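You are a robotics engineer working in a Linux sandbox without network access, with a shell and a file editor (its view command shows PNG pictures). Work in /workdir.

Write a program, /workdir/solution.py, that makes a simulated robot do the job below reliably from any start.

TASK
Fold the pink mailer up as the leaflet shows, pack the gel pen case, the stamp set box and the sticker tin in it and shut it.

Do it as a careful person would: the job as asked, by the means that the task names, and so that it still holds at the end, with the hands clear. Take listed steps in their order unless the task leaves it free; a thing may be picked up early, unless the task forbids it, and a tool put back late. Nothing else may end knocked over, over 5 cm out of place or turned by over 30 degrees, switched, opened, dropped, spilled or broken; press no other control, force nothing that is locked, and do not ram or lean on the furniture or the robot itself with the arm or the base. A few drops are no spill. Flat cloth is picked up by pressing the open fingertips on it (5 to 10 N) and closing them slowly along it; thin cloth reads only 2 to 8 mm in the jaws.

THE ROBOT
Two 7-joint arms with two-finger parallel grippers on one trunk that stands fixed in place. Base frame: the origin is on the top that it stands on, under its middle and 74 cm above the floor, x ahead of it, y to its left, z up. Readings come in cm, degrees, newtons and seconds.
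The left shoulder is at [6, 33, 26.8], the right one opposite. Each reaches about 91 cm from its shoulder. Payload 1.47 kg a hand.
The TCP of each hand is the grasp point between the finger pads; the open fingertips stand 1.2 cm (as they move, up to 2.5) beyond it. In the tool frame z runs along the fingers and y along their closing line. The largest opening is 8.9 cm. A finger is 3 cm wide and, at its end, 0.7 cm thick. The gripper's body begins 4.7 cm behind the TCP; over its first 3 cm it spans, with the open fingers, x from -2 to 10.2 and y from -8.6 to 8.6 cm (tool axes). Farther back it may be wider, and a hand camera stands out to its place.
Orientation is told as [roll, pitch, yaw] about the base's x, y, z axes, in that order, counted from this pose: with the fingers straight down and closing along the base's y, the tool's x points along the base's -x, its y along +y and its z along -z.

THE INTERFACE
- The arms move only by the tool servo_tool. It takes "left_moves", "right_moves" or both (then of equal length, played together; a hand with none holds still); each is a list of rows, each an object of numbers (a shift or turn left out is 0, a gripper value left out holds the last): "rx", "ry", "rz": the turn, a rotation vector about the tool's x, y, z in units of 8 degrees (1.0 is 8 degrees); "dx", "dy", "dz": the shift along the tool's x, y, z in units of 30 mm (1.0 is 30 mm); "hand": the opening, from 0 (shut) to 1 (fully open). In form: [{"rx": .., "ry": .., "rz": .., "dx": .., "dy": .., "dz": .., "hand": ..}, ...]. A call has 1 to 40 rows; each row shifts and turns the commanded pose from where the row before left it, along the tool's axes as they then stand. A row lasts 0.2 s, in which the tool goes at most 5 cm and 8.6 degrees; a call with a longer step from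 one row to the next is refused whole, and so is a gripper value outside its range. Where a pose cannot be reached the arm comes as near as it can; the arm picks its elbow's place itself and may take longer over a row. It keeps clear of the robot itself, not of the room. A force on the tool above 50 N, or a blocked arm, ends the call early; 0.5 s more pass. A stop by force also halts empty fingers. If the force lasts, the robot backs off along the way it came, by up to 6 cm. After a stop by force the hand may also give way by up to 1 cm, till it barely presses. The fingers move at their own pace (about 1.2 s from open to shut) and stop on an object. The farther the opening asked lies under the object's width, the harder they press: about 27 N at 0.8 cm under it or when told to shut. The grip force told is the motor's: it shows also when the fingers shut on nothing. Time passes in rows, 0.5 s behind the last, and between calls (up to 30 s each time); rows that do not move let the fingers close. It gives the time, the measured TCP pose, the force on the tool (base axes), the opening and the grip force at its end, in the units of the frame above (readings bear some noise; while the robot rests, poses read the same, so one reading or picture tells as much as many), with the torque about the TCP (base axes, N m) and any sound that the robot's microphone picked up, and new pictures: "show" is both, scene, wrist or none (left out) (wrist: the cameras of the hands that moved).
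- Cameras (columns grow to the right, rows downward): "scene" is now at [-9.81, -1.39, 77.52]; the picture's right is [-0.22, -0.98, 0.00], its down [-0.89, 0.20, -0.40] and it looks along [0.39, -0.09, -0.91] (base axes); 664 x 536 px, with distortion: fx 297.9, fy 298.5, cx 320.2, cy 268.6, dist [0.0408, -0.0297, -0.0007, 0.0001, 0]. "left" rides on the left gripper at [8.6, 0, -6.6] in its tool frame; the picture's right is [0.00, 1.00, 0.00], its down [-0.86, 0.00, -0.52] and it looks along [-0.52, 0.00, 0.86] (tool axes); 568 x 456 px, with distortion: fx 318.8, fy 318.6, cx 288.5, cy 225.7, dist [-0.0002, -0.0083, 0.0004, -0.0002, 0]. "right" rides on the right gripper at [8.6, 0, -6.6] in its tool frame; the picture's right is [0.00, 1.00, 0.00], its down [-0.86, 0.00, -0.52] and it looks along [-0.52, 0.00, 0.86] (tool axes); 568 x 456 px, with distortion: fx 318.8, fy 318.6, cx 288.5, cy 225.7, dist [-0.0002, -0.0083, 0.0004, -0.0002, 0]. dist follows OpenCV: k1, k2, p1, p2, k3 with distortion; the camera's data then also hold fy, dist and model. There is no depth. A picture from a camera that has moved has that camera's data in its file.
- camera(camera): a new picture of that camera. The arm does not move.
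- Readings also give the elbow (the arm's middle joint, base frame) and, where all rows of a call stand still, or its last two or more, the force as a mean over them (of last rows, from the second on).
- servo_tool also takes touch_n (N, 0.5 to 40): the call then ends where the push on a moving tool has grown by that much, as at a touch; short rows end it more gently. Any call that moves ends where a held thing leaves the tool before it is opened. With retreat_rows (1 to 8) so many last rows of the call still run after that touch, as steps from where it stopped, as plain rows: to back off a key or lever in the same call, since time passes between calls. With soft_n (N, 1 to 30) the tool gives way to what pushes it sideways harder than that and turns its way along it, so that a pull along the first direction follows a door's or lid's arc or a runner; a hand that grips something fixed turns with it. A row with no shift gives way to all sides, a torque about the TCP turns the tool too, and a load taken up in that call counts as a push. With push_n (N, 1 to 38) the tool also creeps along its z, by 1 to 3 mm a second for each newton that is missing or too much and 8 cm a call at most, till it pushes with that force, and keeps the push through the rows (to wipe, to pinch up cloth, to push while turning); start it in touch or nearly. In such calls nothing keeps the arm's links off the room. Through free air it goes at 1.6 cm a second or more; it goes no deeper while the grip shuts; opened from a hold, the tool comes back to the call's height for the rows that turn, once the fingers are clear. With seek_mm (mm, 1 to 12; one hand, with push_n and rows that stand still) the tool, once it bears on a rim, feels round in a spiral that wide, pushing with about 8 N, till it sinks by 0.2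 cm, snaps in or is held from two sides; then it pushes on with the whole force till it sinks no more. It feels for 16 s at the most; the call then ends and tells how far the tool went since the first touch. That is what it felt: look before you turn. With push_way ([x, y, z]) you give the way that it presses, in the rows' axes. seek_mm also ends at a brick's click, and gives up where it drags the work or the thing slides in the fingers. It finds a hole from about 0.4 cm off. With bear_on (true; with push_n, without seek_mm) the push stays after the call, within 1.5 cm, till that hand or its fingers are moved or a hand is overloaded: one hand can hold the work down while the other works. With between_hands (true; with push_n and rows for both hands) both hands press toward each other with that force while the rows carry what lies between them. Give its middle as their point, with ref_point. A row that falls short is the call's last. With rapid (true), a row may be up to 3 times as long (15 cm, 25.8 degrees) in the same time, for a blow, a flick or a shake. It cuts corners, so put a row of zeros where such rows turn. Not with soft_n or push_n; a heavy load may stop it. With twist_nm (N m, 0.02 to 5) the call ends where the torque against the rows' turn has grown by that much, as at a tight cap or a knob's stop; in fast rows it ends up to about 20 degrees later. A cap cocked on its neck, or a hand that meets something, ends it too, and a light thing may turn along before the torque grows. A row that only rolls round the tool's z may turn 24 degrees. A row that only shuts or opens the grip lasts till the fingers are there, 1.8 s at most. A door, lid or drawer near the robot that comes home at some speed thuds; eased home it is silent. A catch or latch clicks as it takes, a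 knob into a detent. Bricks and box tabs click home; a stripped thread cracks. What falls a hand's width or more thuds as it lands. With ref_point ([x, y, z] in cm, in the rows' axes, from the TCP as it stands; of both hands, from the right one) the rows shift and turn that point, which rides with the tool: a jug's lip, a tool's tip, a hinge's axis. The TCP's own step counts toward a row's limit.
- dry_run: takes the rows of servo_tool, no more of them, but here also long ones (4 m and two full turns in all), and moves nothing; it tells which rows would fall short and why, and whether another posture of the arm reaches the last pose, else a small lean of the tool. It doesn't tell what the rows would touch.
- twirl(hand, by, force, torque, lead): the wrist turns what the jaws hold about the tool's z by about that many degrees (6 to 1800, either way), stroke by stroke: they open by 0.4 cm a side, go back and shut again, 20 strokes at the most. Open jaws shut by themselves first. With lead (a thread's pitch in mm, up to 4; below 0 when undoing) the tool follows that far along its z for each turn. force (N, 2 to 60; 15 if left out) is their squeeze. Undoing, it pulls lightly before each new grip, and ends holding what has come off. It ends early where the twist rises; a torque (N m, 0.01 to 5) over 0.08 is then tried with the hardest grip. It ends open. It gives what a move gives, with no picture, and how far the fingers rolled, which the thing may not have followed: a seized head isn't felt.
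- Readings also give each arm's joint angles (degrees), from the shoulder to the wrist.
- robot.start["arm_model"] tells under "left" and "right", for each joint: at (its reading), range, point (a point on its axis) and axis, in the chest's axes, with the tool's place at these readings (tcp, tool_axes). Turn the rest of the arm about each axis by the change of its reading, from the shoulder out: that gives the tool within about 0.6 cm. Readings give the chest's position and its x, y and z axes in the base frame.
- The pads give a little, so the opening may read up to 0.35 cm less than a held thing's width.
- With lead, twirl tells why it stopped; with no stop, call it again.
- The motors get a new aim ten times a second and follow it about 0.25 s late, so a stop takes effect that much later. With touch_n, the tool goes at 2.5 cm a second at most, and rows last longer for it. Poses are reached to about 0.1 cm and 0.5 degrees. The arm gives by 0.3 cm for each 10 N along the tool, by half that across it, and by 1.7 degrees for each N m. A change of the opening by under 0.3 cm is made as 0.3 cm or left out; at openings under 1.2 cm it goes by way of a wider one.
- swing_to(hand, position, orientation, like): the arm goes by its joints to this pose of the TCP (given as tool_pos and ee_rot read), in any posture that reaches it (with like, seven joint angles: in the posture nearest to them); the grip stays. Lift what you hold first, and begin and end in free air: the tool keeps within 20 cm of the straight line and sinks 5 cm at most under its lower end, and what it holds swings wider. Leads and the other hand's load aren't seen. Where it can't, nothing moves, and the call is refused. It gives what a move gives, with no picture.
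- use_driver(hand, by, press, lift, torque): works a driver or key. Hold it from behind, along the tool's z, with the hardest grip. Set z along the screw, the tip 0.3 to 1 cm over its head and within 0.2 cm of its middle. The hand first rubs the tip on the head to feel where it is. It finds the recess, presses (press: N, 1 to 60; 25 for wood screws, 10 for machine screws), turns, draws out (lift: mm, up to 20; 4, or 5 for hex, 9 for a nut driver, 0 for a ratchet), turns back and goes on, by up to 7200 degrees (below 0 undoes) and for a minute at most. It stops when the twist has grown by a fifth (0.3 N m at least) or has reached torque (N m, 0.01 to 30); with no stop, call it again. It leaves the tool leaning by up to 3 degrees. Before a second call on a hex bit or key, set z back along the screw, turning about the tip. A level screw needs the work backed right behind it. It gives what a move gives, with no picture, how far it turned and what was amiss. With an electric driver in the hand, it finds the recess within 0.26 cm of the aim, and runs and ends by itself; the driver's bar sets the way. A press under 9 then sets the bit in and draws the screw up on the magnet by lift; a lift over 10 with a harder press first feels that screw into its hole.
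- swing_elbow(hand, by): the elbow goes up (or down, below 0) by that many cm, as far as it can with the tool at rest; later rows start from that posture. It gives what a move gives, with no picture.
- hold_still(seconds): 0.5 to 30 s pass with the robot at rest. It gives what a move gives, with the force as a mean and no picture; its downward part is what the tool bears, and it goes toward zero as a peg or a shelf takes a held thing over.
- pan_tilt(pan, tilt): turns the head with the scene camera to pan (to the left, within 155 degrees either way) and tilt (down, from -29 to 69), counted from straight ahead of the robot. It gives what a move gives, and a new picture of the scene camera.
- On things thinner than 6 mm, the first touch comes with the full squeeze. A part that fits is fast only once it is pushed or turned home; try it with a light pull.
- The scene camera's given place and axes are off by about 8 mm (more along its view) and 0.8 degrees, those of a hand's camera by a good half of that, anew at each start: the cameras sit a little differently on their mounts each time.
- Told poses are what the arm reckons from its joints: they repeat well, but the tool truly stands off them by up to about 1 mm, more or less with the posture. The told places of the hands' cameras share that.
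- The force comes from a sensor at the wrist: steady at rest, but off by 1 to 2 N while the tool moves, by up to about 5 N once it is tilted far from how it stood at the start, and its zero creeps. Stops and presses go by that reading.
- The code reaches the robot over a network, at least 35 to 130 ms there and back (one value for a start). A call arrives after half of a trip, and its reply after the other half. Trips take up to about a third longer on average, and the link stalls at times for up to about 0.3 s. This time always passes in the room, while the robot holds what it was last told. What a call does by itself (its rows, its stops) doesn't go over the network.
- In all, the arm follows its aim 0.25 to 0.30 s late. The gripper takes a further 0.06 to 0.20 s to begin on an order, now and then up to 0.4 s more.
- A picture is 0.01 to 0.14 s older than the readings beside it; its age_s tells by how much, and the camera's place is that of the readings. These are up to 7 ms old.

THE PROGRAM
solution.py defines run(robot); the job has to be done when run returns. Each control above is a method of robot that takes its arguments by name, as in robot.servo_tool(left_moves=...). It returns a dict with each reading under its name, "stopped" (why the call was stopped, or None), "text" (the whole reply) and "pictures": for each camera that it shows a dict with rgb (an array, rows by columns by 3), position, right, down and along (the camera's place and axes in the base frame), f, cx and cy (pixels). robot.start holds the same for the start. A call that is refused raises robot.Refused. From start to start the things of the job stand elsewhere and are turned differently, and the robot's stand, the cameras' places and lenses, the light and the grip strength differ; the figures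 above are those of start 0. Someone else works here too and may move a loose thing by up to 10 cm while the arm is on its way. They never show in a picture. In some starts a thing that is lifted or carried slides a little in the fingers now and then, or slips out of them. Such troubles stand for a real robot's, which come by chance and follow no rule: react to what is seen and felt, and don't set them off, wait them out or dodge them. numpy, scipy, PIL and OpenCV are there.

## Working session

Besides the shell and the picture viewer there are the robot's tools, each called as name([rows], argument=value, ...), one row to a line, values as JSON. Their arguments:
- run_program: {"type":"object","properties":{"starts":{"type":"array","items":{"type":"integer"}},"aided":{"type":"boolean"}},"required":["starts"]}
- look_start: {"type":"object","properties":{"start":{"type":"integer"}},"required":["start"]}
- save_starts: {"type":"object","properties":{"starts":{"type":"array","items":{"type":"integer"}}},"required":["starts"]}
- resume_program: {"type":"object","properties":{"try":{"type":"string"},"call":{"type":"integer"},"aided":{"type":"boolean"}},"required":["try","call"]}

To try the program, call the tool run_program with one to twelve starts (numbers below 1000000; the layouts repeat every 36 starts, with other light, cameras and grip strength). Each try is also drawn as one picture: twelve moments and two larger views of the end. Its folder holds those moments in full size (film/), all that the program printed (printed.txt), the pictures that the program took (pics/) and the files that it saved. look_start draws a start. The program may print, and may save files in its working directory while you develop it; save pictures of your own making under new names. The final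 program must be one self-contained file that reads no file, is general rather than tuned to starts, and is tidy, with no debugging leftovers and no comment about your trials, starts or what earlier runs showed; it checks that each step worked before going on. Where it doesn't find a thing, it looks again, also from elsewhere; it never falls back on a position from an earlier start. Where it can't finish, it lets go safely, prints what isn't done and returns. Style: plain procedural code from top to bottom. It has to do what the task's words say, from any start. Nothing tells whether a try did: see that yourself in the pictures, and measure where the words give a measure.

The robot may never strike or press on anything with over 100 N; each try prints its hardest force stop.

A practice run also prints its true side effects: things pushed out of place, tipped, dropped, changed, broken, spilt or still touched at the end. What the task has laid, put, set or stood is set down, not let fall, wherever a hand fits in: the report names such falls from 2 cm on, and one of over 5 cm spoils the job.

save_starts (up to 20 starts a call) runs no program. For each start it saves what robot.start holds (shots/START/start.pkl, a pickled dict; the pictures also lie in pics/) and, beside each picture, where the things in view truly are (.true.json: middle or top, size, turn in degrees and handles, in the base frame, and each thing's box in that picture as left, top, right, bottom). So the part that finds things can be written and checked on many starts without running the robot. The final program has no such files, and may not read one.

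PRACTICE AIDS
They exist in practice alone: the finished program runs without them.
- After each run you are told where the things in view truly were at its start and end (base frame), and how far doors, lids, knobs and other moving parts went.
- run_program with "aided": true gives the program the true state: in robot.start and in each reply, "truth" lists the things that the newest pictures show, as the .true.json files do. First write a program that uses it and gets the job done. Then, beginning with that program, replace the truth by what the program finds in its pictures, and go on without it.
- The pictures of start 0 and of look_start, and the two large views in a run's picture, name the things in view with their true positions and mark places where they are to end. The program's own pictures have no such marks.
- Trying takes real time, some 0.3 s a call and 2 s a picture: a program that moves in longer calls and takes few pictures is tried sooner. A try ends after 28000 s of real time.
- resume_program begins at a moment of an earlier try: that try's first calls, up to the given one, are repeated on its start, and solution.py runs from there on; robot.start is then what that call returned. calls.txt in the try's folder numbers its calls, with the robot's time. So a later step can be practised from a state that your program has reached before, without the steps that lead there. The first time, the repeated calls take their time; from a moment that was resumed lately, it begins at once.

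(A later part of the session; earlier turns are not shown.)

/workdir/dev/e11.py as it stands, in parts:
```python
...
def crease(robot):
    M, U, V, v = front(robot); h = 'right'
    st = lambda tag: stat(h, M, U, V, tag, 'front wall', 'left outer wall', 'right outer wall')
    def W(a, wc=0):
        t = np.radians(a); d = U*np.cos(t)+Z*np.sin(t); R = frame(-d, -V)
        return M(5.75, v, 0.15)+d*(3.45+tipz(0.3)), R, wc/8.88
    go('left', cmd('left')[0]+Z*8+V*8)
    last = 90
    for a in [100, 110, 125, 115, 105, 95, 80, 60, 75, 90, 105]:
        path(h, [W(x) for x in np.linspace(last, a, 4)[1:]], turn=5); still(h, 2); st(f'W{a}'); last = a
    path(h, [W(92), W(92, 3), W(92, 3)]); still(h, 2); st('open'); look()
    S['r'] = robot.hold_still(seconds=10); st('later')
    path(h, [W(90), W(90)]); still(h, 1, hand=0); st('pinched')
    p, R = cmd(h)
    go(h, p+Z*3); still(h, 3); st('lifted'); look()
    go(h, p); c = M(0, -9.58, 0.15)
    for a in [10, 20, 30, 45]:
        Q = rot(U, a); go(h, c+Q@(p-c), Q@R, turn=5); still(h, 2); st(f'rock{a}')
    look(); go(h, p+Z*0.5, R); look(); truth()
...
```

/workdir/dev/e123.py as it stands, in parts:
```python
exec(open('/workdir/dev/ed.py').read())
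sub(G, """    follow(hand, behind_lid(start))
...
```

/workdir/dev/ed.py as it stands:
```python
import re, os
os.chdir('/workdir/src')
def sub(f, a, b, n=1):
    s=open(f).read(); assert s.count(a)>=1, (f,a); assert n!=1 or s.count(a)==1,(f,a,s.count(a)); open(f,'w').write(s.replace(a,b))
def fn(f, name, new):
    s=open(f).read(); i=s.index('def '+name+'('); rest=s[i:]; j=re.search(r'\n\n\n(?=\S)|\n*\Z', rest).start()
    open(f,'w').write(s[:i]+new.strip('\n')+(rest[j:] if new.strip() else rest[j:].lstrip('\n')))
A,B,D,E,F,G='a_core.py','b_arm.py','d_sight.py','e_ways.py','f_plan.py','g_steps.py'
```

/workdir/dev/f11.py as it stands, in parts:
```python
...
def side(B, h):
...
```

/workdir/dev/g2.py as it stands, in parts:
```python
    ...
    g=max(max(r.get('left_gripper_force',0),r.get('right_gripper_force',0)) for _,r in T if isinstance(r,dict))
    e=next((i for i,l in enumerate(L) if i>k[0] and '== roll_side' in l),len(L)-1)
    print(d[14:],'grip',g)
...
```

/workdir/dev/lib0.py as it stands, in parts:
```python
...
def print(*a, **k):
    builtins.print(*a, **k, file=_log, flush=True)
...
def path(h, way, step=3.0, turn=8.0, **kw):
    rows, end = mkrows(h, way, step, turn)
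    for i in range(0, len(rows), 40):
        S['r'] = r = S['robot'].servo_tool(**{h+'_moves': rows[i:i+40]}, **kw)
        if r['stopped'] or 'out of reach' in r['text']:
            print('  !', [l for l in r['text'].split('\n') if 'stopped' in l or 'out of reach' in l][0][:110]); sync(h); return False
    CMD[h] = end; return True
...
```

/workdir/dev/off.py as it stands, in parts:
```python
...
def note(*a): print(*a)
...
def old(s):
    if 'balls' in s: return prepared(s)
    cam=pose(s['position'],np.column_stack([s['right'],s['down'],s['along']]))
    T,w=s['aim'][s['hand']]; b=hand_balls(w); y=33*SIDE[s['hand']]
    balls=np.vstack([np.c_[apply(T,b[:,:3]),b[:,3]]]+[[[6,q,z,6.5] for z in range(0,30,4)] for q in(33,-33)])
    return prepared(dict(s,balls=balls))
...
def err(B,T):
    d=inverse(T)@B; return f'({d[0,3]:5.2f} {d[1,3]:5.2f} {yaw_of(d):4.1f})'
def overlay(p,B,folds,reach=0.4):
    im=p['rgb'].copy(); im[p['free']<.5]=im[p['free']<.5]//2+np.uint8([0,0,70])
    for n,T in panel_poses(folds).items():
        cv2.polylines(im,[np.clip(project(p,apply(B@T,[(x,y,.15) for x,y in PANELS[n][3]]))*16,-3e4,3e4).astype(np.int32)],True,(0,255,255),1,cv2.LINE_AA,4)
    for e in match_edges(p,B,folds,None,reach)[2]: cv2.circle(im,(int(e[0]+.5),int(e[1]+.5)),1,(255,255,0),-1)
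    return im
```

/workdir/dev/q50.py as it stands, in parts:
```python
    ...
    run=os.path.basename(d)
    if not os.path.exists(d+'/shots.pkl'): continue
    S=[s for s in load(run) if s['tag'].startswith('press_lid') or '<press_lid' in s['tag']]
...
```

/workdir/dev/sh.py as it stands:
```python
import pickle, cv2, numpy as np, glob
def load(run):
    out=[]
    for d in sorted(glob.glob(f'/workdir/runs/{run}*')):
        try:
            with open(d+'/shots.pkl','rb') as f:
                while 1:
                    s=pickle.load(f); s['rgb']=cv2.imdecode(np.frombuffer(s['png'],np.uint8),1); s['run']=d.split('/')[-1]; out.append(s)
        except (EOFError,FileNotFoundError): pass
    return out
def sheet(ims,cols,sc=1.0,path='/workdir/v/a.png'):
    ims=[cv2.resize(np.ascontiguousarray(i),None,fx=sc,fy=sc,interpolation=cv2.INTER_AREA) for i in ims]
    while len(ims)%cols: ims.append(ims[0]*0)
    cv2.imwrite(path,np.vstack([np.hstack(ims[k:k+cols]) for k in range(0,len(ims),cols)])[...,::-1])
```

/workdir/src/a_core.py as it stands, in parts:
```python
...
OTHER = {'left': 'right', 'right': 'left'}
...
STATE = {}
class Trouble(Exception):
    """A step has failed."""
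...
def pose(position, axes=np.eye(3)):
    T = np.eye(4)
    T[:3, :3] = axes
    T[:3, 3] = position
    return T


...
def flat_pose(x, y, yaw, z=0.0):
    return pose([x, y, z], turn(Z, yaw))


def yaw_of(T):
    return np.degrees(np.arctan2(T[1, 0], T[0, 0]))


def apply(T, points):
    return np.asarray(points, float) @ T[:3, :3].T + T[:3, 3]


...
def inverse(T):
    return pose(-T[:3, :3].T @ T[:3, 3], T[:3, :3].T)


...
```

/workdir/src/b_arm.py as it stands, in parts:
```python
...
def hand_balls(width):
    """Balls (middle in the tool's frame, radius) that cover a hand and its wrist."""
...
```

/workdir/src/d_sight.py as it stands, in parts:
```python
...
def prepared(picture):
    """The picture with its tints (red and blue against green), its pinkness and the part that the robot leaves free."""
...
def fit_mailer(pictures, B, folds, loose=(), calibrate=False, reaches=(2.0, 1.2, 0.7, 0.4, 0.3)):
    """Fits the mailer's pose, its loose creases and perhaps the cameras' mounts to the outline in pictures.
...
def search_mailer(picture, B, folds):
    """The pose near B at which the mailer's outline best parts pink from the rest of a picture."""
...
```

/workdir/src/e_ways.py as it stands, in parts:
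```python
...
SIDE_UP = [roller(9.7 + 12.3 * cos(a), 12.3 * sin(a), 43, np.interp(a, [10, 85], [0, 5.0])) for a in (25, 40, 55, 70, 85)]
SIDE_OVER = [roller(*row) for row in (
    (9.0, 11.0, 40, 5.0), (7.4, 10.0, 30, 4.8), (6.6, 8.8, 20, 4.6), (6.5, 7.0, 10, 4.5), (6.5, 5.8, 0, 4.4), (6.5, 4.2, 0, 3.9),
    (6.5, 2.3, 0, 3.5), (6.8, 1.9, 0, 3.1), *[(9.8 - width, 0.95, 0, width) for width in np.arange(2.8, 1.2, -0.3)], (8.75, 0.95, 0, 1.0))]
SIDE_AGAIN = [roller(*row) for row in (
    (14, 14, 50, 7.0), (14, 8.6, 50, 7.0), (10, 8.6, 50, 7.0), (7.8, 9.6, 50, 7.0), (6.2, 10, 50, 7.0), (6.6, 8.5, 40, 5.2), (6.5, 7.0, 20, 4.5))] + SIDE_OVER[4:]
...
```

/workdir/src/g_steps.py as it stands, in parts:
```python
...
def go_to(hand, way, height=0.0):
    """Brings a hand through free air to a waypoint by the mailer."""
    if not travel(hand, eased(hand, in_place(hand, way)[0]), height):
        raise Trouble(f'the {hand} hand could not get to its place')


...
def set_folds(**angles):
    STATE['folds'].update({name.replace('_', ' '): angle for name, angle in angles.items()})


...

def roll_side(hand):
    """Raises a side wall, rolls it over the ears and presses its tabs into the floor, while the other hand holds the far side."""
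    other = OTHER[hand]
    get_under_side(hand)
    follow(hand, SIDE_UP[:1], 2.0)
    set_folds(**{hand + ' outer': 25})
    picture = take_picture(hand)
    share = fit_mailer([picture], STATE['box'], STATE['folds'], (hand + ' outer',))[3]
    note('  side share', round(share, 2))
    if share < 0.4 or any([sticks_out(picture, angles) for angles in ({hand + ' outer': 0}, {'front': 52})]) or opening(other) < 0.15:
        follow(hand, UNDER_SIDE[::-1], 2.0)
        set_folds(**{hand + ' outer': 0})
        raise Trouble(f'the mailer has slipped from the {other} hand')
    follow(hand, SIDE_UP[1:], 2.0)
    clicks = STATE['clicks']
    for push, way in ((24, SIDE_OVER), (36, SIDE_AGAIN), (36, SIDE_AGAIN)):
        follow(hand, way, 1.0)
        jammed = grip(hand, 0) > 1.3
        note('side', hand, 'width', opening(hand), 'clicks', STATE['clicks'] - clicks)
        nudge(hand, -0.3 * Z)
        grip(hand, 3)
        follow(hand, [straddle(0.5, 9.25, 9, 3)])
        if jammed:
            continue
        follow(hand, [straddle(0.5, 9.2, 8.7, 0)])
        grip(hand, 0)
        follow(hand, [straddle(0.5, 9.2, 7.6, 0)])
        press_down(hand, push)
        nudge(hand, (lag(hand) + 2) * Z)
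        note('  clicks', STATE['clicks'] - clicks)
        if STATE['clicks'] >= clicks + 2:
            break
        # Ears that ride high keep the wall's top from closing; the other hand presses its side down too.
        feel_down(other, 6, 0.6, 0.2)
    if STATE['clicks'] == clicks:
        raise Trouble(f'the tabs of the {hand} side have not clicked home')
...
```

View /workdir/v/a.png

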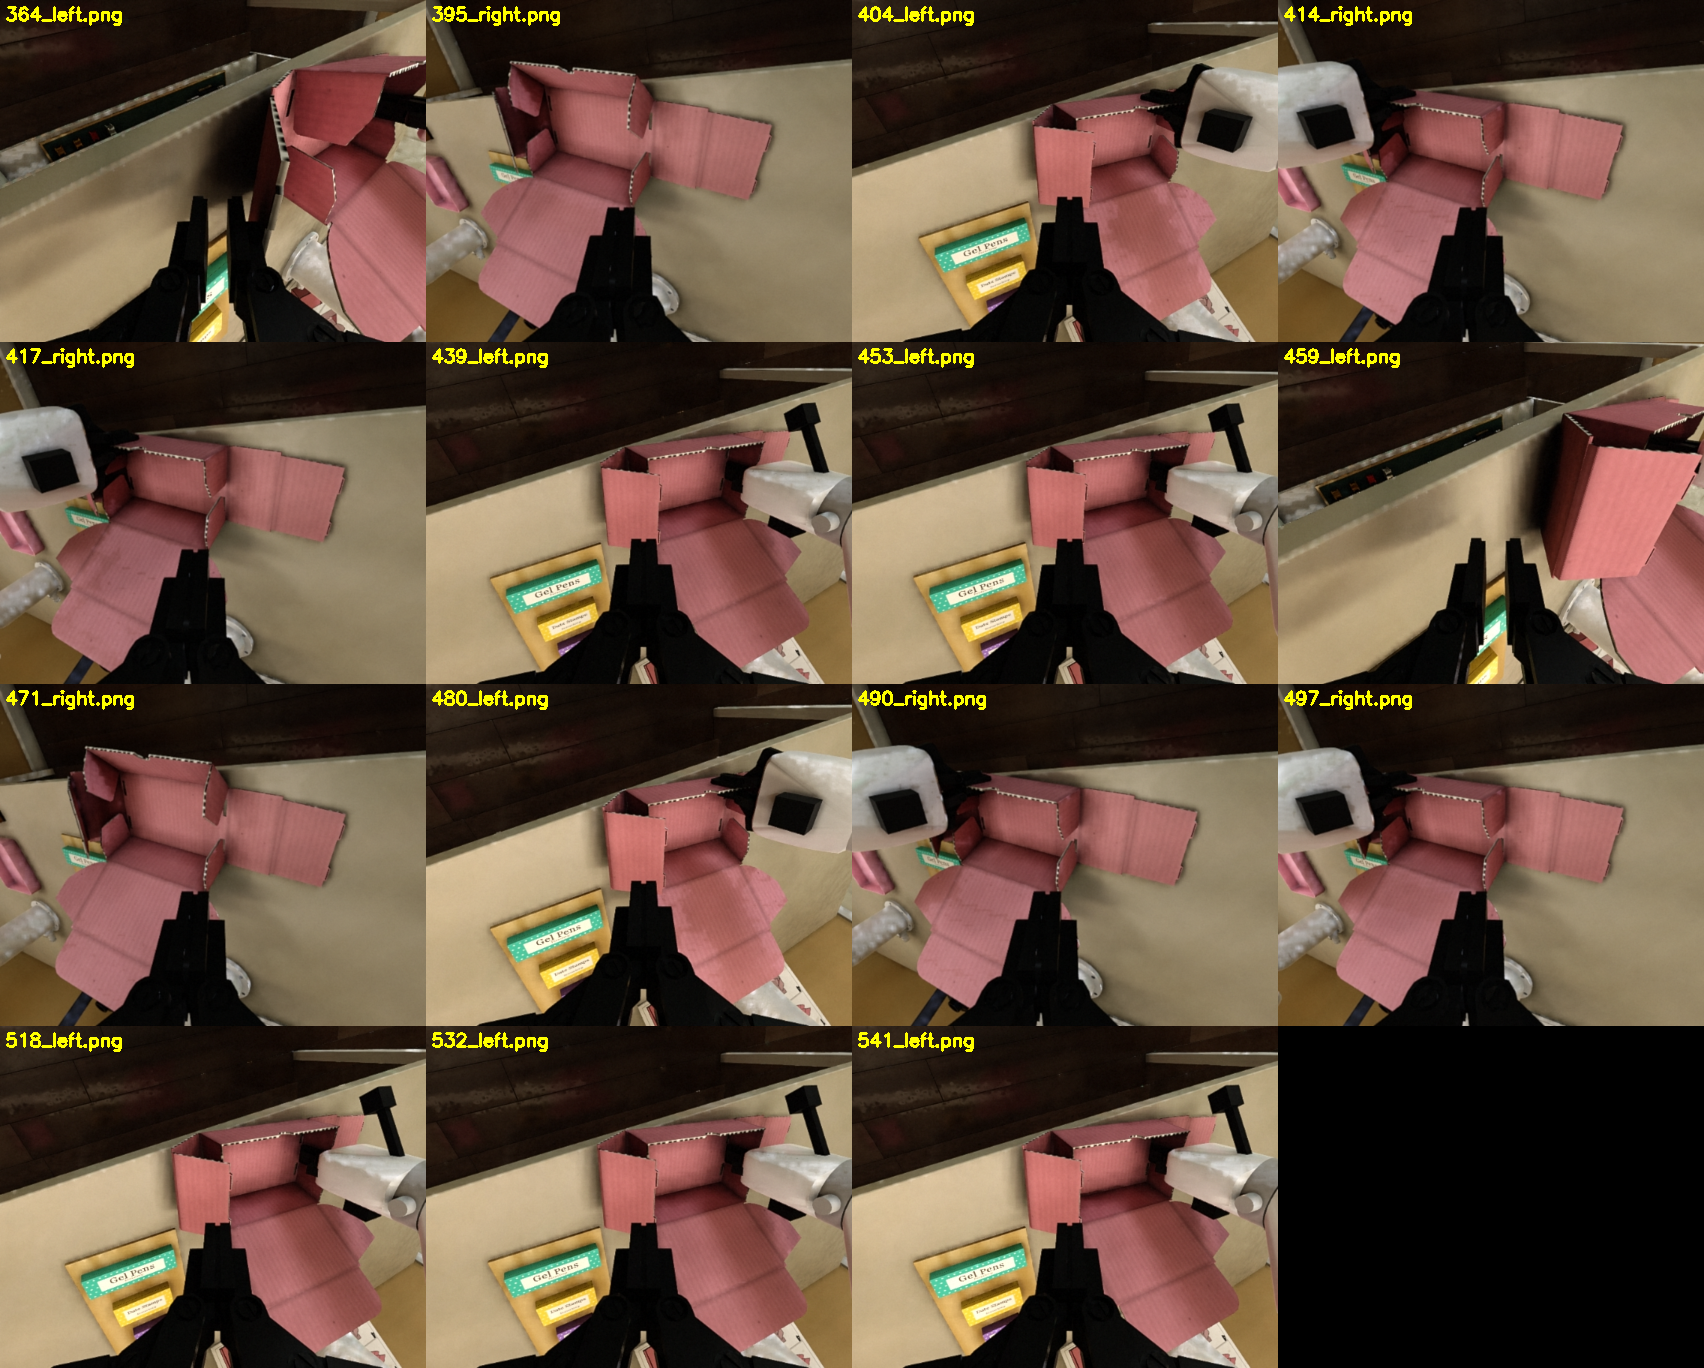

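```bash
cd /workdir; python3 - <<'EOF'
import cv2,numpy as np
a=[cv2.imread(f) for f in ('runs/123_start947620/pics/358_left.png','runs/123_start947620/pics/364_left.png','runs/119_start371332/pics/164_left.png','runs/119_start371332/pics/171_left.png')]
a=[cv2.resize(x,(568,456)) for x in a]
cv2.imwrite('v/a.png',np.vstack([np.hstack(a[:2]),np.hstack(a[2:])]))
EOF
grep -h "^\[.*side \(left\|right\) width\|  clicks" runs/11[0-9]_start*/log.txt runs/121_start*/log.txt | awk '{ $1=""; $2=""; print }' | sed 's/width 0\.[0-9]*/width <1/; s/width 1\.[0-2][0-9]*/width ~1.1/' | sort | uniq -c | sort -rn | head -20; grep -l "TROUBLE anew" runs/1[01]*_start*/log.txt runs/121*/log.txt | while read f; do echo $f $(grep "TROUBLE" $f | cut -d']' -f2 | cut -c1-70 | tr '\n' ';') $(cat $(dirname $f)/printed.txt | cut -c1-12); done
```

```text
    120   clicks 2
     60   side left width <1 clicks 0
     51   side right width <1 clicks 0
      9   side right width <1 clicks 2
      5   clicks 0
      3   side left width ~1.1 clicks 0
      2   side left width <1 clicks 2
      1   side right width 2.12 clicks 0
      1   side right width 1.81 clicks 0
      1   side left width 5.06 clicks 0
      1   side left width 4.72 clicks 0
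      1   side left width 1.96 clicks 0
      1   side left width 1.92 clicks 0
      1   side left width 1.89 clicks 0
      1   side left width 1.79 clicks 0
      1   side left width 1.59 clicks 0
runs/106_start396/log.txt TROUBLE anew the left hand could not go its way; TROUBLE anew the mailer is not to be seen as it should be; TROUBLE anew the mailer is not to be seen as it should be; TROUBLE anew the mailer is not to be seen as it should be; TROUBLE anew the mailer is not to be seen as it should be; TROUBLE the mailer is not to be seen as it should be; Not done: fo
runs/106_start438/log.txt TROUBLE anew the tabs of the right side have not clicked home; TROUBLE anew the tabs of the right side have not clicked home; TROUBLE anew the tabs of the right side have not clicked home; TROUBLE anew the tabs of the right side have not clicked home; TROUBLE anew the tabs of the right side have not clicked home; TROUBLE the tabs of the right side have not clicked home; Not done: fo
runs/106_start439/log.txt TROUBLE anew the left hand could not go its way; TROUBLE anew the mailer is not to be seen as it should be; TROUBLE anew the left hand could not go its way; TROUBLE anew the left hand could not go its way; TROUBLE anew the left hand could not go its way; TROUBLE the left hand could not go its way; Not done: fo
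runs/106_start444/log.txt TROUBLE anew the left hand could not go its way; TROUBLE anew the mailer is not to be seen as it should be; TROUBLE anew the mailer is not to be seen as it should be; TROUBLE anew the mailer is not to be seen as it should be; TROUBLE anew the mailer is not to be seen as it should be; TROUBLE the mailer is not to be seen as it should be; Not done: fo
runs/111_start479/log.txt TROUBLE anew the left hand could not go its way; TROUBLE anew the mailer is not to be seen as it should be; TROUBLE anew the mailer is not to be seen as it should be; TROUBLE anew the mailer is not to be seen as it should be; TROUBLE anew the mailer is not to be seen as it should be; TROUBLE the mailer is not to be seen as it should be; Not done: fo
runs/113_start515/log.txt TROUBLE anew the left hand could not go its way; TROUBLE anew the left hand could not get to its place; TROUBLE anew the left hand could not get to its place; TROUBLE anew the left hand could not get to its place; TROUBLE anew the left hand could not get to its place; TROUBLE the left hand could not get to its place; Not done: fo
runs/113_start532/log.txt TROUBLE anew the left hand could not go its way; TROUBLE anew the mailer is not to be seen as it should be; TROUBLE anew the mailer is not to be seen as it should be; TROUBLE anew the mailer is not to be seen as it should be; TROUBLE anew the mailer is not to be seen as it should be; TROUBLE the mailer is not to be seen as it should be; Not done: fo
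runs/114_start532/log.txt TROUBLE anew the left hand could not go its way; dev stop
runs/117_start589386/log.txt TROUBLE anew the left hand could not go its way; TROUBLE anew the left hand could not go its way; TROUBLE anew the left hand could not go its way; TROUBLE anew the left hand could not go its way; TROUBLE anew the left hand could not go its way; TROUBLE the left hand could not go its way; Not done: fo
runs/118_start551/log.txt TROUBLE anew the walls do not come upright; TROUBLE anew the walls do not come upright; TROUBLE anew the walls do not come upright; dev stop
runs/118_start559/log.txt TROUBLE anew the tabs of the left side have not clicked home; TROUBLE anew the tabs of the left side have not clicked home; TROUBLE anew the left hand could not go its way; TROUBLE anew the left hand could not go its way; dev stop
runs/118_start587/log.txt TROUBLE anew the left hand could not go its way; TROUBLE anew the left hand could not go its way; TROUBLE anew the left hand could not get to its place; TROUBLE anew the left hand could not get to its place; TROUBLE anew the left hand could not get to its place; TROUBLE the left hand could not get to its place; Not done: fo
runs/118_start589386/log.txt TROUBLE anew the back wall does not stay up; TROUBLE anew the mailer is not to be seen as it should be; TROUBLE anew the mailer is not to be seen as it should be; TROUBLE anew the mailer is not to be seen as it should be; TROUBLE anew the mailer is not to be seen as it should be; TROUBLE the mailer is not to be seen as it should be; Not done: fo
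runs/119_start834646/log.txt TROUBLE anew the mailer has slipped from the right hand; TROUBLE anew the walls do not come upright; Done: the ma
runs/121_start361235/log.txt TROUBLE anew the walls do not come upright; TROUBLE anew the walls do not come upright; TROUBLE anew the left hand could not get to its place; TROUBLE anew the left hand could not get to its place; TROUBLE anew the left hand could not get to its place; TROUBLE the left hand could not get to its place; Not done: fo
runs/121_start551/log.txt TROUBLE anew the walls do not come upright; TROUBLE anew the walls do not come upright; TROUBLE anew the walls do not come upright; dev stop
```

View /workdir/v/a.png

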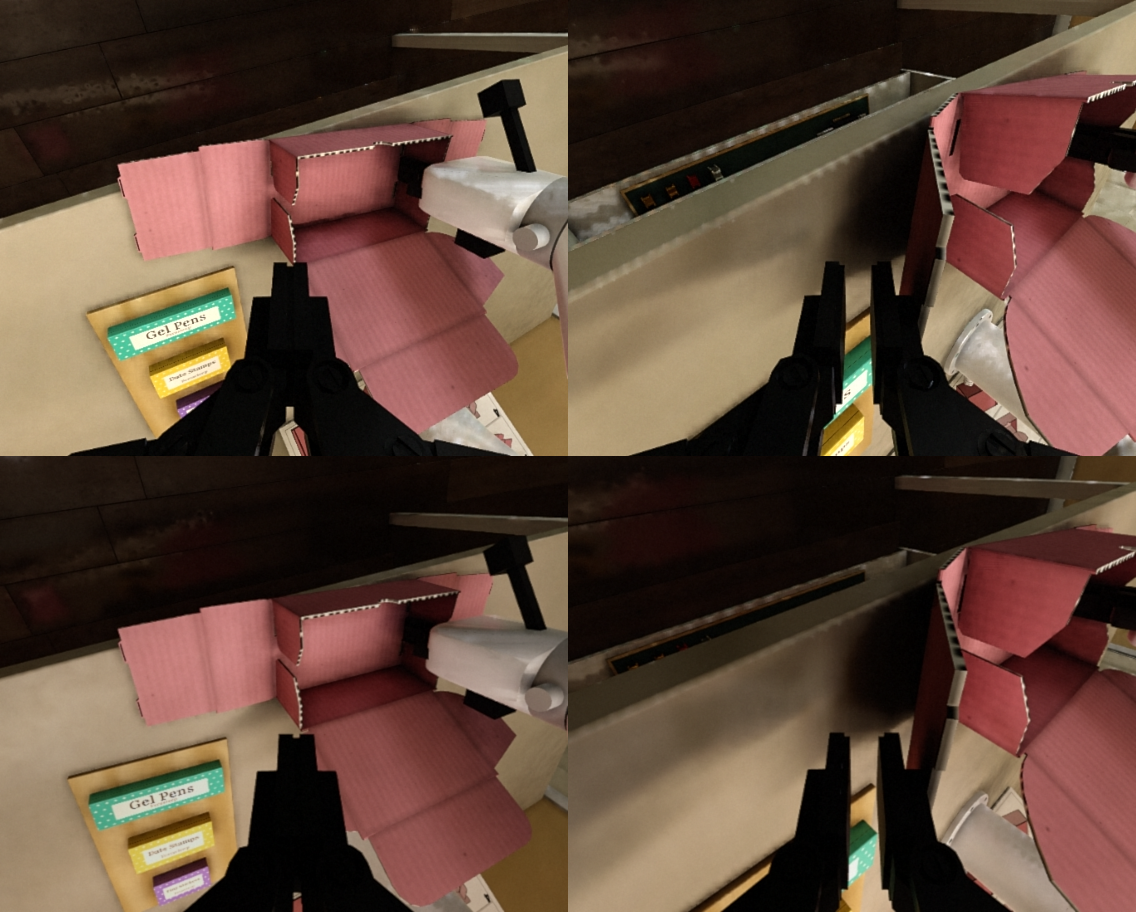

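```bash
cd /workdir; for f in runs/*/log.txt; do n=$(grep -c "side \(left\|right\) width" $f); r=$(grep -c "== roll_side" $f); if [ $n -gt $r ] && [ $r -gt 0 ]; then echo "$f: $(grep "== roll_side\|side \(left\|right\) width\|  clicks\|stopped" $f | cut -d']' -f2 | sed 's/== roll_side/\n   ROLL/; s/side [a-z]* width/w/; s/stopped: stopped in row/STOP/' | cut -c1-40 | tr '\n' ';' | cut -c1-420)"; fi; done | tail -22
```

```text
runs/090_start16/log.txt:  ;   ROLL left; w 2.3 clicks 0; w 0.97 clicks 0;   clicks 2;
runs/098_start396/log.txt:  ;   ROLL right; w 0.96 clicks 0;   clicks 0; w 0.92 clicks 0;   clicks 2; ;   ROLL left; w 0.96 clicks 0;   clicks 2;
runs/100_start436/log.txt:  ;   ROLL right; STOP 4 (left hand): the force on the to; w 0.36 clicks 0;   clicks 0; w 0.41 clicks 0;   clicks 0; w 0.36 clicks 0;   clicks 0;
runs/100_start438/log.txt:  ;   ROLL left; w 0.97 clicks 0;   clicks 0; STOP 1 (left hand): the held thing left; w 0.97 clicks 0; STOP 1 (left hand): the held thing left; STOP 2 (left hand): the force on the to;   clicks 0; w 0.31 clicks 0;   clicks 0;
runs/101_start436/log.txt:  ;   ROLL right; STOP 4 (left hand): the force on the to; w 0.36 clicks 0;   clicks 0; w 0.36 clicks 0;   clicks 0; w 0.32 clicks 0;   clicks 0;
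runs/103_start439/log.txt:  STOP 14 (left hand): the held thing lef; ;   ROLL right; ;   ROLL right; w 0.0 clicks 0;   clicks 0; w 0.0 clicks 0;   clicks 0; w 0.0 clicks 0;   clicks 0;
runs/103_start444/log.txt:  ;   ROLL right; w 3.48 clicks 0; grip stopped stopped in row 2 (right ha; w 2.07 clicks 0; STOP 4 (right hand): the held thing lef; w 0.0 clicks 0;   clicks 0;
runs/103_start445/log.txt:  ;   ROLL right; w 0.96 clicks 0;   clicks 2; ;   ROLL left; w 1.69 clicks 0; w 0.96 clicks 0;   clicks 2; STOP 5 (right hand): the held thing lef; STOP 5 (right hand): the held thing lef;
runs/106_start396/log.txt:  ;   ROLL left; w 0.92 clicks 0; STOP 1 (left hand): the held thing left;   clicks 0; STOP 40 (left hand): the held thing lef; w 5.35 clicks 0; STOP 3 (left hand): the held thing left; STOP 39 (left hand): the force on the t; STOP 3 (left hand): the held thing left;
runs/106_start438/log.txt:  ;   ROLL right; w 0.97 clicks 0;   clicks 0; STOP 40 (right hand): the held thing le; STOP 5 (right hand): the held thing lef; w 5.34 clicks 0; STOP 3 (right hand): the held thing lef; STOP 4 (right hand): the held thing lef; w 0.97 clicks 0; STOP 1 (right hand): the held thing lef;   clicks 0; ;   ROLL right; w 5.03 clicks 0; w 0.97 clicks 0;   clicks 0; w 0.7 clicks 0;   clicks 0; ;   ROLL right; w 0.35 clicks 0; 
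runs/108_start439/log.txt:  ;   ROLL left; w 0.94 clicks 0;   clicks 2; ;   ROLL right; w 2.27 clicks 0; w 0.91 clicks 0;   clicks 2;
runs/109_start452/log.txt:  ;   ROLL left; w 0.95 clicks 2;   clicks 2; ;   ROLL right; w 2.13 clicks 0; w 0.95 clicks 2;   clicks 2;
runs/110_start464/log.txt:  ;   ROLL left; w 1.59 clicks 0; w 0.93 clicks 0;   clicks 2; ;   ROLL right; w 0.93 clicks 0;   clicks 2;
runs/113_start521/log.txt:  STOP 5 (right hand): the held thing lef; STOP 3 (right hand): the held thing lef; STOP 4 (right hand): the held thing lef; ;   ROLL left; w 5.06 clicks 0; STOP 3 (left hand): the held thing left; w 1.79 clicks 0; w 0.96 clicks 2;   clicks 2; ;   ROLL right; w 0.96 clicks 0;   clicks 2;
runs/118_start559/log.txt:  STOP 3 (right hand): the held thing lef; ;   ROLL left; w 0.32 clicks 0;   clicks 0; w 0.32 clicks 0;   clicks 0; w 0.32 clicks 0;   clicks 0; ;   ROLL left; STOP 23 (left hand): the held thing lef; STOP 1 (left hand): the held thing left; STOP 1 (left hand): the held thing left; STOP 1 (left hand): the held thing left; w 4.72 clicks 0; STOP 3 (left hand): the held thing left; w 0.97 clicks 0;   clicks 0; w 0.97 cli
runs/119_start559/log.txt:  STOP 3 (right hand): the held thing lef; STOP 3 (right hand): the held thing lef; ;   ROLL left; w 1.96 clicks 0; w 0.97 clicks 0;   clicks 2; ;   ROLL right; w 1.81 clicks 0; w 0.97 clicks 0;   clicks 2;
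runs/119_start723193/log.txt:  ;   ROLL left; w 1.89 clicks 0; w 0.97 clicks 0;   clicks 2; ;   ROLL right; w 2.12 clicks 0; w 0.97 clicks 0;   clicks 2;
runs/121_start528031/log.txt:  STOP 3 (right hand): the held thing lef; STOP 3 (right hand): the held thing lef; STOP 3 (right hand): the held thing lef; ;   ROLL left; w 1.92 clicks 0; w 0.96 clicks 0;   clicks 2; ;   ROLL right; w 0.96 clicks 0;   clicks 2;
```

```bash
cd /workdir/dev; cat > e124.py <<'EOF'
exec(open('/workdir/dev/ed.py').read())
sub(G, '''def roll_side(hand):
    """Raises a side wall, rolls it over the ears and presses its tabs into the floor, while the other hand holds the far side."""
    other = OTHER[hand]
''', '''def raise_side(hand):
    """Stands a flat side wall up, if a look shows that the other hand still holds the mailer well."""
    other = OTHER[hand]
''')
sub(G, '''    follow(hand, SIDE_UP[1:], 2.0)
    clicks = STATE['clicks']
    for push, way in ((24, SIDE_OVER), (36, SIDE_AGAIN), (36, SIDE_AGAIN)):
''', '''    follow(hand, SIDE_UP[1:], 2.0)


def roll_side(hand):
    """Rolls a side wall over the ears and presses its tabs into the floor, while the other hand holds the far side.
    Until they click home, the wall springs back to stand half rolled."""
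    other, clicks, rolls = OTHER[hand], STATE['clicks'], [(36, SIDE_AGAIN)] * 3
    if hand + ' top' in STATE['folds']:
        go_to(hand, SIDE_AGAIN[:1])
    else:
        raise_side(hand)
        rolls[0] = 24, SIDE_OVER
    set_folds(**{hand + ' outer': 50, hand + ' top': 60, hand + ' inner': 35})
    for push, way in rolls:
''')
EOF
python3 e124.py
cat > inj.py <<'EOF'

_follow = follow
_INJ = {'n': 0}
def follow(hand, way, *a, **k):
    if way is SIDE_OVER:
        _INJ['n'] += 1
        I = STATE['items']['stamp set box']
        if np.linalg.norm(I[:2, 3] - [23.6, -4.9]) > 2.5 or True:
            pick = 0 if abs(yaw_of(I) % 180 - 80) < 5 and np.linalg.norm(I[:2, 3] - [23.6, -4.9]) < 3 else 1 + (int(abs(I[0, 3]) * 100) % 3 == 0)
            if pick == _INJ['n']:
                _follow(hand, way[:6], *a, **k); note('INJECT', pick)
                raise Trouble('injected')
    return _follow(hand, way, *a, **k)
EOF
cat > q51.py <<'EOF'
from off import *
import os, json
def rep(tag,p,B,F,hand):
    r=fit_mailer([p],B,F,(hand+' outer','front','back')); print(tag,round(r[3],2),{k[-5:]:round(r[1][k]) for k in (hand+' outer','front','back')},err(r[0],B),end=' ')
for d in sys.argv[1:]:
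    run=os.path.basename(d)
    if not os.path.exists(d+'/shots.pkl'): continue
    for s in [s for s in load(run) if s['tag'].startswith('roll_side')]:
        F=dict(s['guess']); hand='left' if F.get('left outer')==25 else 'right'
        if 90 in (F.get('left inner'),F.get('right inner')): continue
        STATE['mount']=s['mount']; rep(run,old(s),s['box'],F,hand); print('true',{k:round(s['folds'].get(k,-1)) for k in ('front','back')},flush=True)
EOF
(timeout 100 python3 q51.py ../runs/121_start* ../runs/118_start* > /tmp/a.txt 2>&1 &) ; timeout 100 python3 q51.py ../runs/119_start* ../runs/113_start* ../runs/106_start* > /tmp/b.txt 2>&1; sleep 1; cat /tmp/a.txt /tmp/b.txt | cut -c1-150; grep -n "def take_picture" -A22 ../src/d_sight.py
```

```text
121_start186035 0.69 {'outer': 29, 'front': 90, 'back': 89} ( 0.14 -0.06 -1.7) true {'front': 90, 'back': 88}
121_start290478 0.57 {'outer': 28, 'front': 93, 'back': 91} ( 0.15 -0.12 -1.2) true {'front': 91, 'back': 89}
121_start32919 0.54 {'outer': 29, 'front': 88, 'back': 87} ( 0.17 -0.04 -1.4) true {'front': 89, 'back': 88}
121_start528031 0.57 {'outer': 29, 'front': 77, 'back': 90} ( 0.27  0.05 -1.8) true {'front': 88, 'back': 86}
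121_start566708 0.66 {'outer': 29, 'front': 86, 'back': 90} (-0.05  0.23 -0.7) true {'front': 86, 'back': 86}
121_start802457 0.71 {'outer': 27, 'front': 84, 'back': 89} ( 0.21  0.04 -1.1) true {'front': 91, 'back': 88}
121_start928380 0.57 {'outer': 29, 'front': 72, 'back': 89} (-0.05  0.27 -1.3) true {'front': 88, 'back': 87}
118_start121709 0.65 {'outer': 29, 'front': 84, 'back': 92} ( 0.17  0.16 -1.7) true {'front': 90, 'back': 89}
118_start546 0.64 {'outer': 27, 'front': 89, 'back': 89} (-0.05  0.47  0.8) true {'front': 90, 'back': 88}
118_start553 0.62 {'outer': 29, 'front': 72, 'back': 89} ( 0.08  0.02 -0.7) true {'front': 88, 'back': 87}
118_start557 0.72 {'outer': 29, 'front': 87, 'back': 90} ( 0.02  0.07 -1.5) true {'front': 87, 'back': 87}
118_start559 0.65 {'outer': 17, 'front': 72, 'back': 87} (-0.05 -1.27 -0.9) true {'front': 84, 'back': 87}
118_start559 0.77 {'outer': 24, 'front': 92, 'back': 86} (-0.08 -0.07  0.2) true {'front': 92, 'back': 84}
118_start559 0.7 {'outer': 51, 'front': 92, 'back': 87} (-0.07  0.09  0.2) true {'front': 92, 'back': 85}
118_start559 0.52 {'outer': 39, 'front': 93, 'back': 89} (-0.12 -0.07  0.1) true {'front': 92, 'back': 87}
118_start561 0.67 {'outer': 28, 'front': 84, 'back': 88} (-0.06 -0.12 -1.3) true {'front': 87, 'back': 86}
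118_start563 0.64 {'outer': 28, 'front': 91, 'back': 89} ( 0.11  0.05 -1.0) true {'front': 90, 'back': 89}
118_start565 0.64 {'outer': 27, 'front': 89, 'back': 88} ( 0.19 -0.75 -2.6) true {'front': 89, 'back': 88}
118_start568 0.62 {'outer': 31, 'front': 77, 'back': 90} ( 0.17  0.19 -1.2) true {'front': 90, 'back': 88}
119_start139751 0.6 {'outer': 29, 'front': 75, 'back': 88} ( 0.34  0.16 -1.5) true {'front': 88, 'back': 86}
119_start371332 0.72 {'outer': 27, 'front': 82, 'back': 90} ( 0.19  0.09 -0.9) true {'front': 90, 'back': 87}
119_start499500 0.64 {'outer': 29, 'front': 82, 'back': 90} ( 0.21  0.09 -1.3) true {'front': 89, 'back': 88}
119_start516582 0.71 {'outer': 30, 'front': 87, 'back': 87} ( 0.00  0.16 -0.8) true {'front': 86, 'back': 85}
119_start559 0.57 {'outer': 30, 'front': 73, 'back': 88} ( 0.09  0.01 -1.2) true {'front': 88, 'back': 87}
119_start589386 0.66 {'outer': 30, 'front': 87, 'back': 89} ( 0.26 -0.03 -1.8) true {'front': 88, 'back': 87}
119_start633948 0.56 {'outer': 25, 'front': 88, 'back': 88} ( 0.25  0.05 -1.9) true {'front': 88, 'back': 86}
119_start673325 0.68 {'outer': 29, 'front': 84, 'back': 91} ( 0.04  0.16 -1.2) true {'front': 84, 'back': 88}
119_start723193 0.65 {'outer': 27, 'front': 82, 'back': 89} (-0.00 -0.59 -1.6) true {'front': 90, 'back': 88}
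119_start815836 0.7 {'outer': 33, 'front': 86, 'back': 92} ( 0.37  1.40 -2.2) true {'front': 88, 'back': 88}
119_start834646 0.1 {'outer': 29, 'front': 88, 'back': 96} (-0.57 -1.24 -0.4) true {'front': 50, 'back': 90}
119_start834646 0.66 {'outer': 29, 'front': 89, 'back': 87} ( 0.02  0.00 -0.8) true {'front': 88, 'back': 87}
119_start962492 0.69 {'outer': 28, 'front': 83, 'back': 92} ( 0.04  0.22 -1.0) true {'front': 90, 'back': 89}
113_start510 0.62 {'outer': 29, 'front': 90, 'back': 91} ( 0.19 -0.05  1.4) true {'front': 90, 'back': 89}
113_start511 0.66 {'outer': 30, 'front': 88, 'back': 87} ( 0.20  0.09 -1.0) true {'front': 88, 'back': 87}
113_start513 0.68 {'outer': 29, 'front': 80, 'back': 90} ( 0.22  0.36 -1.0) true {'front': 88, 'back': 87}
113_start520 0.6 {'outer': 29, 'front': 86, 'back': 90} ( 0.23  0.02 -1.2) true {'front': 90, 'back': 89}
113_start521 0.6 {'outer': 24, 'front': 71, 'back': 88} (-0.01  0.10 -0.2) true {'front': 92, 'back': 87}
113_start523 0.56 {'outer': 29, 'front': 80, 'back': 89} ( 0.41 -0.01 -2.5) true {'front': 88, 'back': 87}
113_start529 0.62 {'outer': 30, 'front': 78, 'back': 87} ( 0.31 -0.15 -1.9) true {'front': 88, 'back': 87}
113_start532 0.57 {'outer': 25, 'front': 91, 'back': 88} ( 0.18 -0.20 -1.2) true {'front': 89, 'back': 87}
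113_start533 0.57 {'outer': 29, 'front': 77, 'back': 91} ( 0.32  0.11 -1.9) true {'front': 90, 'back': 89}
113_start534 0.75 {'outer': 19, 'front': 87, 'back': 90} (-0.07 -0.78 -1.3) true {'front': 87, 'back': 88}
113_start536 0.65 {'outer': 28, 'front': 98, 'back': 87} ( 0.28 -0.24 -3.6) true {'front': 86, 'back': 86}
106_start396 0.57 {'outer': 28, 'front': 68, 'back': 82} ( 0.05  0.07 -0.7) true {'front': 86, 'back': 79}
106_start438 0.64 {'outer': 28, 'front': 88, 'back': 83} ( 0.00 -0.07  1.3) true {'front': 88, 'back': 82}
106_start438 0.8 {'outer': 34, 'front': 90, 'back': 85} (-0.06 -2.08  0.9) true {'front': 90, 'back': 87}
106_start438 0.54 {'outer': 28, 'front': 88, 'back': 88} (-0.00 -0.44  1.7) true {'front': 89, 'back': 86}
106_start438 0.56 {'outer': 21, 'front': 90, 'back': 86} (-0.14  0.68  0.8) true {'front': 89, 'back': 86}
106_start438 0.58 {'outer': 23, 'front': 91, 'back': 88} (-0.09  0.49  1.3) true {'front': 91, 'back': 88}
106_start439 0.64 {'outer': 27, 'front': 70, 'back': 83} ( 0.19  0.09 -1.0) true {'front': 84, 'back': 80}
106_start439 0.57 {'outer': 31, 'front': 94, 'back': 83} ( 0.15 -1.34 -0.2) true {'front': 91, 'back': 86}
106_start439 0.63 {'outer': 27, 'front': 94, 'back': 77} ( 0.16 -1.22 -0.4) true {'front': 90, 'back': 87}
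106_start439 0.67 {'outer': 36, 'front': 94, 'back': 82} ( 0.11 -1.17 -0.3) true {'front': 91, 'back': 88}
106_start444 0.58 {'outer': 27, 'front': 81, 'back': 80} (-0.01 -0.51 -0.9) true {'front': 82, 'back': 80}
7:def take_picture(hand):
8-    picture = dict(STATE['robot'].camera(camera=hand)['pictures'][hand], hand=hand)
9-    picture['balls'] = np.vstack([robot_balls(h) for h in HANDS] + [POST])
10-    return prepared(picture)
11-
12-
13-def prepared(picture):
14-    """The picture with its tints (red and blue against green), its pinkness and the part that the robot leaves free."""
15-    rgb = cv2.GaussianBlur(picture['rgb'].astype(np.float32), (0, 0), 0.7)
16-    logs = np.log(rgb + 10)
17-    red, blue = logs[..., 0] - logs[..., 1], logs[..., 2] - logs[..., 1]
18-    faded = np.interp(rgb[..., 1], [155, 200], [1, 2.5]).astype(np.float32)
19-    pink = np.clip(faded * np.minimum(red + blue, 2 * (red - 0.7 * blue)), 0, 0.6) * np.clip((rgb[..., 0] - 30) / 35, 0, 1)
20-    free = np.ones(pink.shape, np.uint8)
21-    balls = picture['balls']
22-    depths = apply(inverse(camera_pose(picture)), balls[:, :3])[:, 2]
23-    for pixel, radius, depth in zip(project(picture, balls[:, :3]), balls[:, 3], depths):
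24-        if depth > 2 * radius:
25-            cv2.circle(free, tuple(int(c) for c in pixel), int(picture['f'] * radius / depth), 0, -1)
26-    return dict(picture, red=red, blue=blue, light=rgb.mean(-1), pink=pink, free=free.astype(np.float32))
27-
28-
29-def camera_pose(picture, mount=None):
```

```bash
cd /workdir/dev; sed -i "s/(hand+' outer','front','back')); print/(hand+' outer','back')); print/; s/for k in (hand+' outer','front','back')}/for k in (hand+' outer','back')}/" q51.py
(timeout 100 python3 q51.py ../runs/121_start* ../runs/118_start* ../runs/111_start* ../runs/110_start* > /tmp/a.txt 2>&1 &) ; timeout 100 python3 q51.py ../runs/119_start* ../runs/113_start* ../runs/106_start* ../runs/109_start* > /tmp/b.txt 2>&1; sleep 3; cat /tmp/a.txt /tmp/b.txt | sed "s/.*'back': \([0-9]*\)} (.*'back': \([0-9-]*\)}/\1:\2/" | sort | uniq -c | awk '{printf "%s(x%s) ",$2,$1}'; echo
cat > q52.py <<'EOF'
from off import *
import json
def pic(n):
    j=json.load(open(f'/workdir/runs/123_start947620/pics/{n}.json')); return j
print(pic('364_left'))
EOF
python3 q52.py; grep -n "def fit_mailer" -A48 ../src/d_sight.py; grep -n "def camera_pose" -A16 ../src/d_sight.py
```

```text
80:80(x1) 82:79(x1) 83:80(x1) 83:82(x1) 83:86(x1) 85:87(x1) 86:84(x1) 86:86(x1) 87:85(x2) 87:86(x1) 87:87(x4) 87:88(x3) 88:86(x5) 88:87(x5) 88:88(x4) 89:86(x3) 89:87(x9) 89:88(x8) 90:86(x3) 90:87(x5) 90:88(x9) 90:89(x4) 91:88(x4) 91:89(x2) 91:90(x1) 92:88(x1) 92:89(x3) 95:91(x1) 96:90(x1) 
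{'position': [56.31, -3.58, 10.84], 'right': [-0.0774, -0.7309, 0.6782], 'down': [-0.7541, 0.4879, 0.4398], 'along': [-0.6523, -0.4774, -0.5889], 'f': 318.8, 'cx': 288.5, 'cy': 225.7, 'fy': 318.6, 'dist': [-0.0002, -0.0083, 0.0004, -0.0002, 0], 'model': 'radial', 'age_s': 0.051}
139:def fit_mailer(pictures, B, folds, loose=(), calibrate=False, reaches=(2.0, 1.2, 0.7, 0.4, 0.3)):
140-    """Fits the mailer's pose, its loose creases and perhaps the cameras' mounts to the outline in pictures.
141-    Gives the pose, the creases' angles, the mounts and the share of the outline that agrees."""
142-    count = 3 + len(loose)
143-    doubt = np.r_[3.0, 3.0, 10.0, [15.0] * len(loose), np.tile(MOUNT_DOUBT, 2 * calibrate)]
144-    values = np.r_[np.zeros(count), [m for hand in HANDS for m in STATE['mount'][hand]] * calibrate]
145-
146-    def model(values):
147-        mounts = dict(zip(HANDS, values[count:].reshape(2, 6))) if calibrate else STATE['mount']
148-        return B @ flat_pose(*values[:3]), dict(folds, **{n: folds.get(n, 0) + v for n, v in zip(loose, values[3:])}), mounts
149-
150-    def misses(values):
151-        now, angles, mounts = model(values)
152-        points = rim_points(now, angles)[:, 0]
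153-        return np.concatenate([np.sum((project(p, points[chosen], mounts[p['hand']]) - edges) * normal, 1)
154-                               for p, (chosen, normal, edges, _) in zip(pictures, matches)])
155-
156-    for reach in reaches:
157-        now, angles, mounts = model(values)
158-        matches = [match_edges(p, now, angles, mounts[p['hand']], reach) for p in pictures]
159-        for _ in range(3):
160-            miss = misses(values)
161-            J = np.array([misses(values + 0.01 * e) - miss for e in np.eye(len(values))]).T / 0.01
162-            weight = 0.4 / (1 + (miss / (4.0 * reach)) ** 2) ** 2
163-            values = values - np.linalg.solve(J.T * weight @ J + np.diag(doubt ** -2), J.T * weight @ miss + values / doubt ** 2)
164-    looked = sum(m[3] for m in matches)
165-    return (*model(values), np.sum(np.abs(misses(values)) < 2.0) / max(looked, 40))
166-
167-
168-def search_mailer(picture, B, folds):
169-    """The pose near B at which the mailer's outline best parts pink from the rest of a picture."""
170-    chosen = outline(picture, B, folds)[0]
171-    if not len(chosen):
172-        return B
173-    points = rim_points(np.eye(4), folds)[chosen]
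174-    frames = np.array([B @ flat_pose(x, y, yaw) for x in np.arange(-12, 13, 1.5) for y in np.arange(-12, 13, 1.5) for yaw in range(-42, 43, 7)])
175-    inner, outer = (sample(np.minimum(picture['pink'], 0.3), project(picture, carried(frames, points[:, 0] + k * (points[:, 2] - points[:, 0]))))
176-                    for k in (-5, 5))
177-    return frames[np.argmax(np.mean(inner - outer, 1))]
178-
179-
180-# ---------------------------------------------------------------- the map of the table
181-
182-MAP_CORNER, MAP_SIZE = np.array([-20.0, -110.0]), (120, 220)
183-BLANK_OUTLINES = [panel[3] for panel in PANELS.values()]
184-
185-
186-def table_tinted(red, blue, light, plain):
187-    """Where the tint is that of most of the plain spots. It washes out towards white, so bright spots are also compared with their like."""
29:def camera_pose(picture, mount=None):
30-    """The camera's pose: as told, and corrected for the way it sits on its mount."""
31-    mount = STATE['mount'][picture['hand']] if mount is None else mount
32-    told = pose(picture['position'], np.column_stack([picture['right'], picture['down'], picture['along']]))
33-    return told @ pose(mount[:3], Rotation.from_rotvec(mount[3:], degrees=True).as_matrix())
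34-
35-
36-def project(picture, points, mount=None):
37-    p = apply(inverse(camera_pose(picture, mount)), points)
38-    x, y = np.moveaxis(p[..., :2] / np.maximum(p[..., 2:], 0.5), -1, 0)
39-    k1, k2, p1, p2, k3 = picture['dist']
40-    r2 = np.minimum(x * x + y * y, 2.0)
41-    gain = 1 + r2 * (k1 + r2 * (k2 + r2 * k3))
42-    near = r2 < 2.0
43-    return np.stack([picture['cx'] + picture['f'] * (x * gain + near * (2 * p1 * x * y + p2 * (r2 + 2 * x * x))),
44-                     picture['cy'] + picture['fy'] * (y * gain + near * (2 * p2 * x * y + p1 * (r2 + 2 * y * y)))], -1)
45-
```

```bash
cd /workdir/dev; cat > q52.py <<'EOF'
from off import *
import json
def pic(n):
    j=json.load(open(f'/workdir/runs/123_start947620/pics/{n}.json')); j['rgb']=cv2.imread(f'/workdir/runs/123_start947620/pics/{n}.png')[...,::-1].copy(); j['hand']='left'
    cam=pose(j['position'],np.column_stack([j['right'],j['down'],j['along']]))
    tc=pose([8.6,0,-6.6],np.column_stack([[0,1,0],[-.857,0,-.515],[-.515,0,.857]])); T=cam@inverse(tc); b=hand_balls(1.0)
    j['balls']=np.c_[apply(T,b[:,:3]),b[:,3]]
    return prepared(j)
F={'front':88,'back':88,'lid':-21,'left front ear':92,'right front ear':92,'left back ear':92,'right back ear':92}
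ims=[]
p=pic('358_left'); B=search_mailer(p,flat_pose(42,-29,-8),F)
B,F,_,sh=fit_mailer([p],B,F,('back','lid')); print(np.round(B[:2,3],1),round(yaw_of(B)),sh,F); ims.append(overlay(p,B,F))
p=pic('364_left'); F['left outer']=25
B2,F2,_,sh=fit_mailer([p],B,F,('left outer','back')); print(err(B2,B),sh,F2); ims.append(overlay(p,B2,F2))
p=pic('404_left'); F.update({'left outer':50,'left top':60,'left inner':35,'front':90,'back':75})
B=search_mailer(p,B,F)
B2,F2,_,sh=fit_mailer([p],B,F,('back','lid','left outer','left top','left inner')); print(err(B2,B),sh,F2); ims.append(overlay(p,B2,F2))
for n in ('453_left','518_left'):
  for G in ({'left outer':50,'left top':60,'left inner':35},{'left outer':0,'left top':0,'left inner':0}):
    p=pic(n); F.update({'front':88,'back':88},**G)
    B=search_mailer(p,B,F)
    B2,F2,_,sh=fit_mailer([p],B,F,('back','lid')); print(n,err(B2,B),round(sh,2),F2['back'],F2['lid'])
    if G['left top'] and n[0]=='5': ims.append(overlay(p,B2,F2))
sheet(ims,2)
EOF
python3 q52.py; grep -n "imwrite" sh.py
```

```text
[ 42. -29.] -10 0.8142292490118577 {'front': 88, 'back': np.float64(91.04507896872575), 'lid': np.float64(-24.28703843320279), 'left front ear': 92, 'right front ear': 92, 'left back ear': 92, 'right back ear': 92}
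( 0.15  0.20 -0.1) 0.5665024630541872 {'front': 88, 'back': np.float64(86.92257221427849), 'lid': np.float64(-24.28703843320279), 'left front ear': 92, 'right front ear': 92, 'left back ear': 92, 'right back ear': 92, 'left outer': np.float64(28.16681882693191)}
( 0.33  0.03  0.4) 0.6728971962616822 {'front': 90, 'back': np.float64(71.71264945153841), 'lid': np.float64(-19.916846255951615), 'left front ear': 92, 'right front ear': 92, 'left back ear': 92, 'right back ear': 92, 'left outer': np.float64(51.80946520103561), 'left top': np.float64(60.00000000018204), 'left inner': np.float64(35.0)}
453_left ( 0.21  0.39  0.9) 0.72 86.92235463218866 -21.854680715650026
453_left ( 0.20 -0.10  0.3) 0.54 87.67813674645664 -24.164660851951247
518_left ( 0.12  0.63  0.4) 0.69 88.41021602177501 -23.712261841328424
518_left ( 0.13 -0.40 -0.3) 0.56 84.88267671702692 -22.039833548388486
14:    cv2.imwrite(path,np.vstack([np.hstack(ims[k:k+cols]) for k in range(0,len(ims),cols)])[...,::-1])
```

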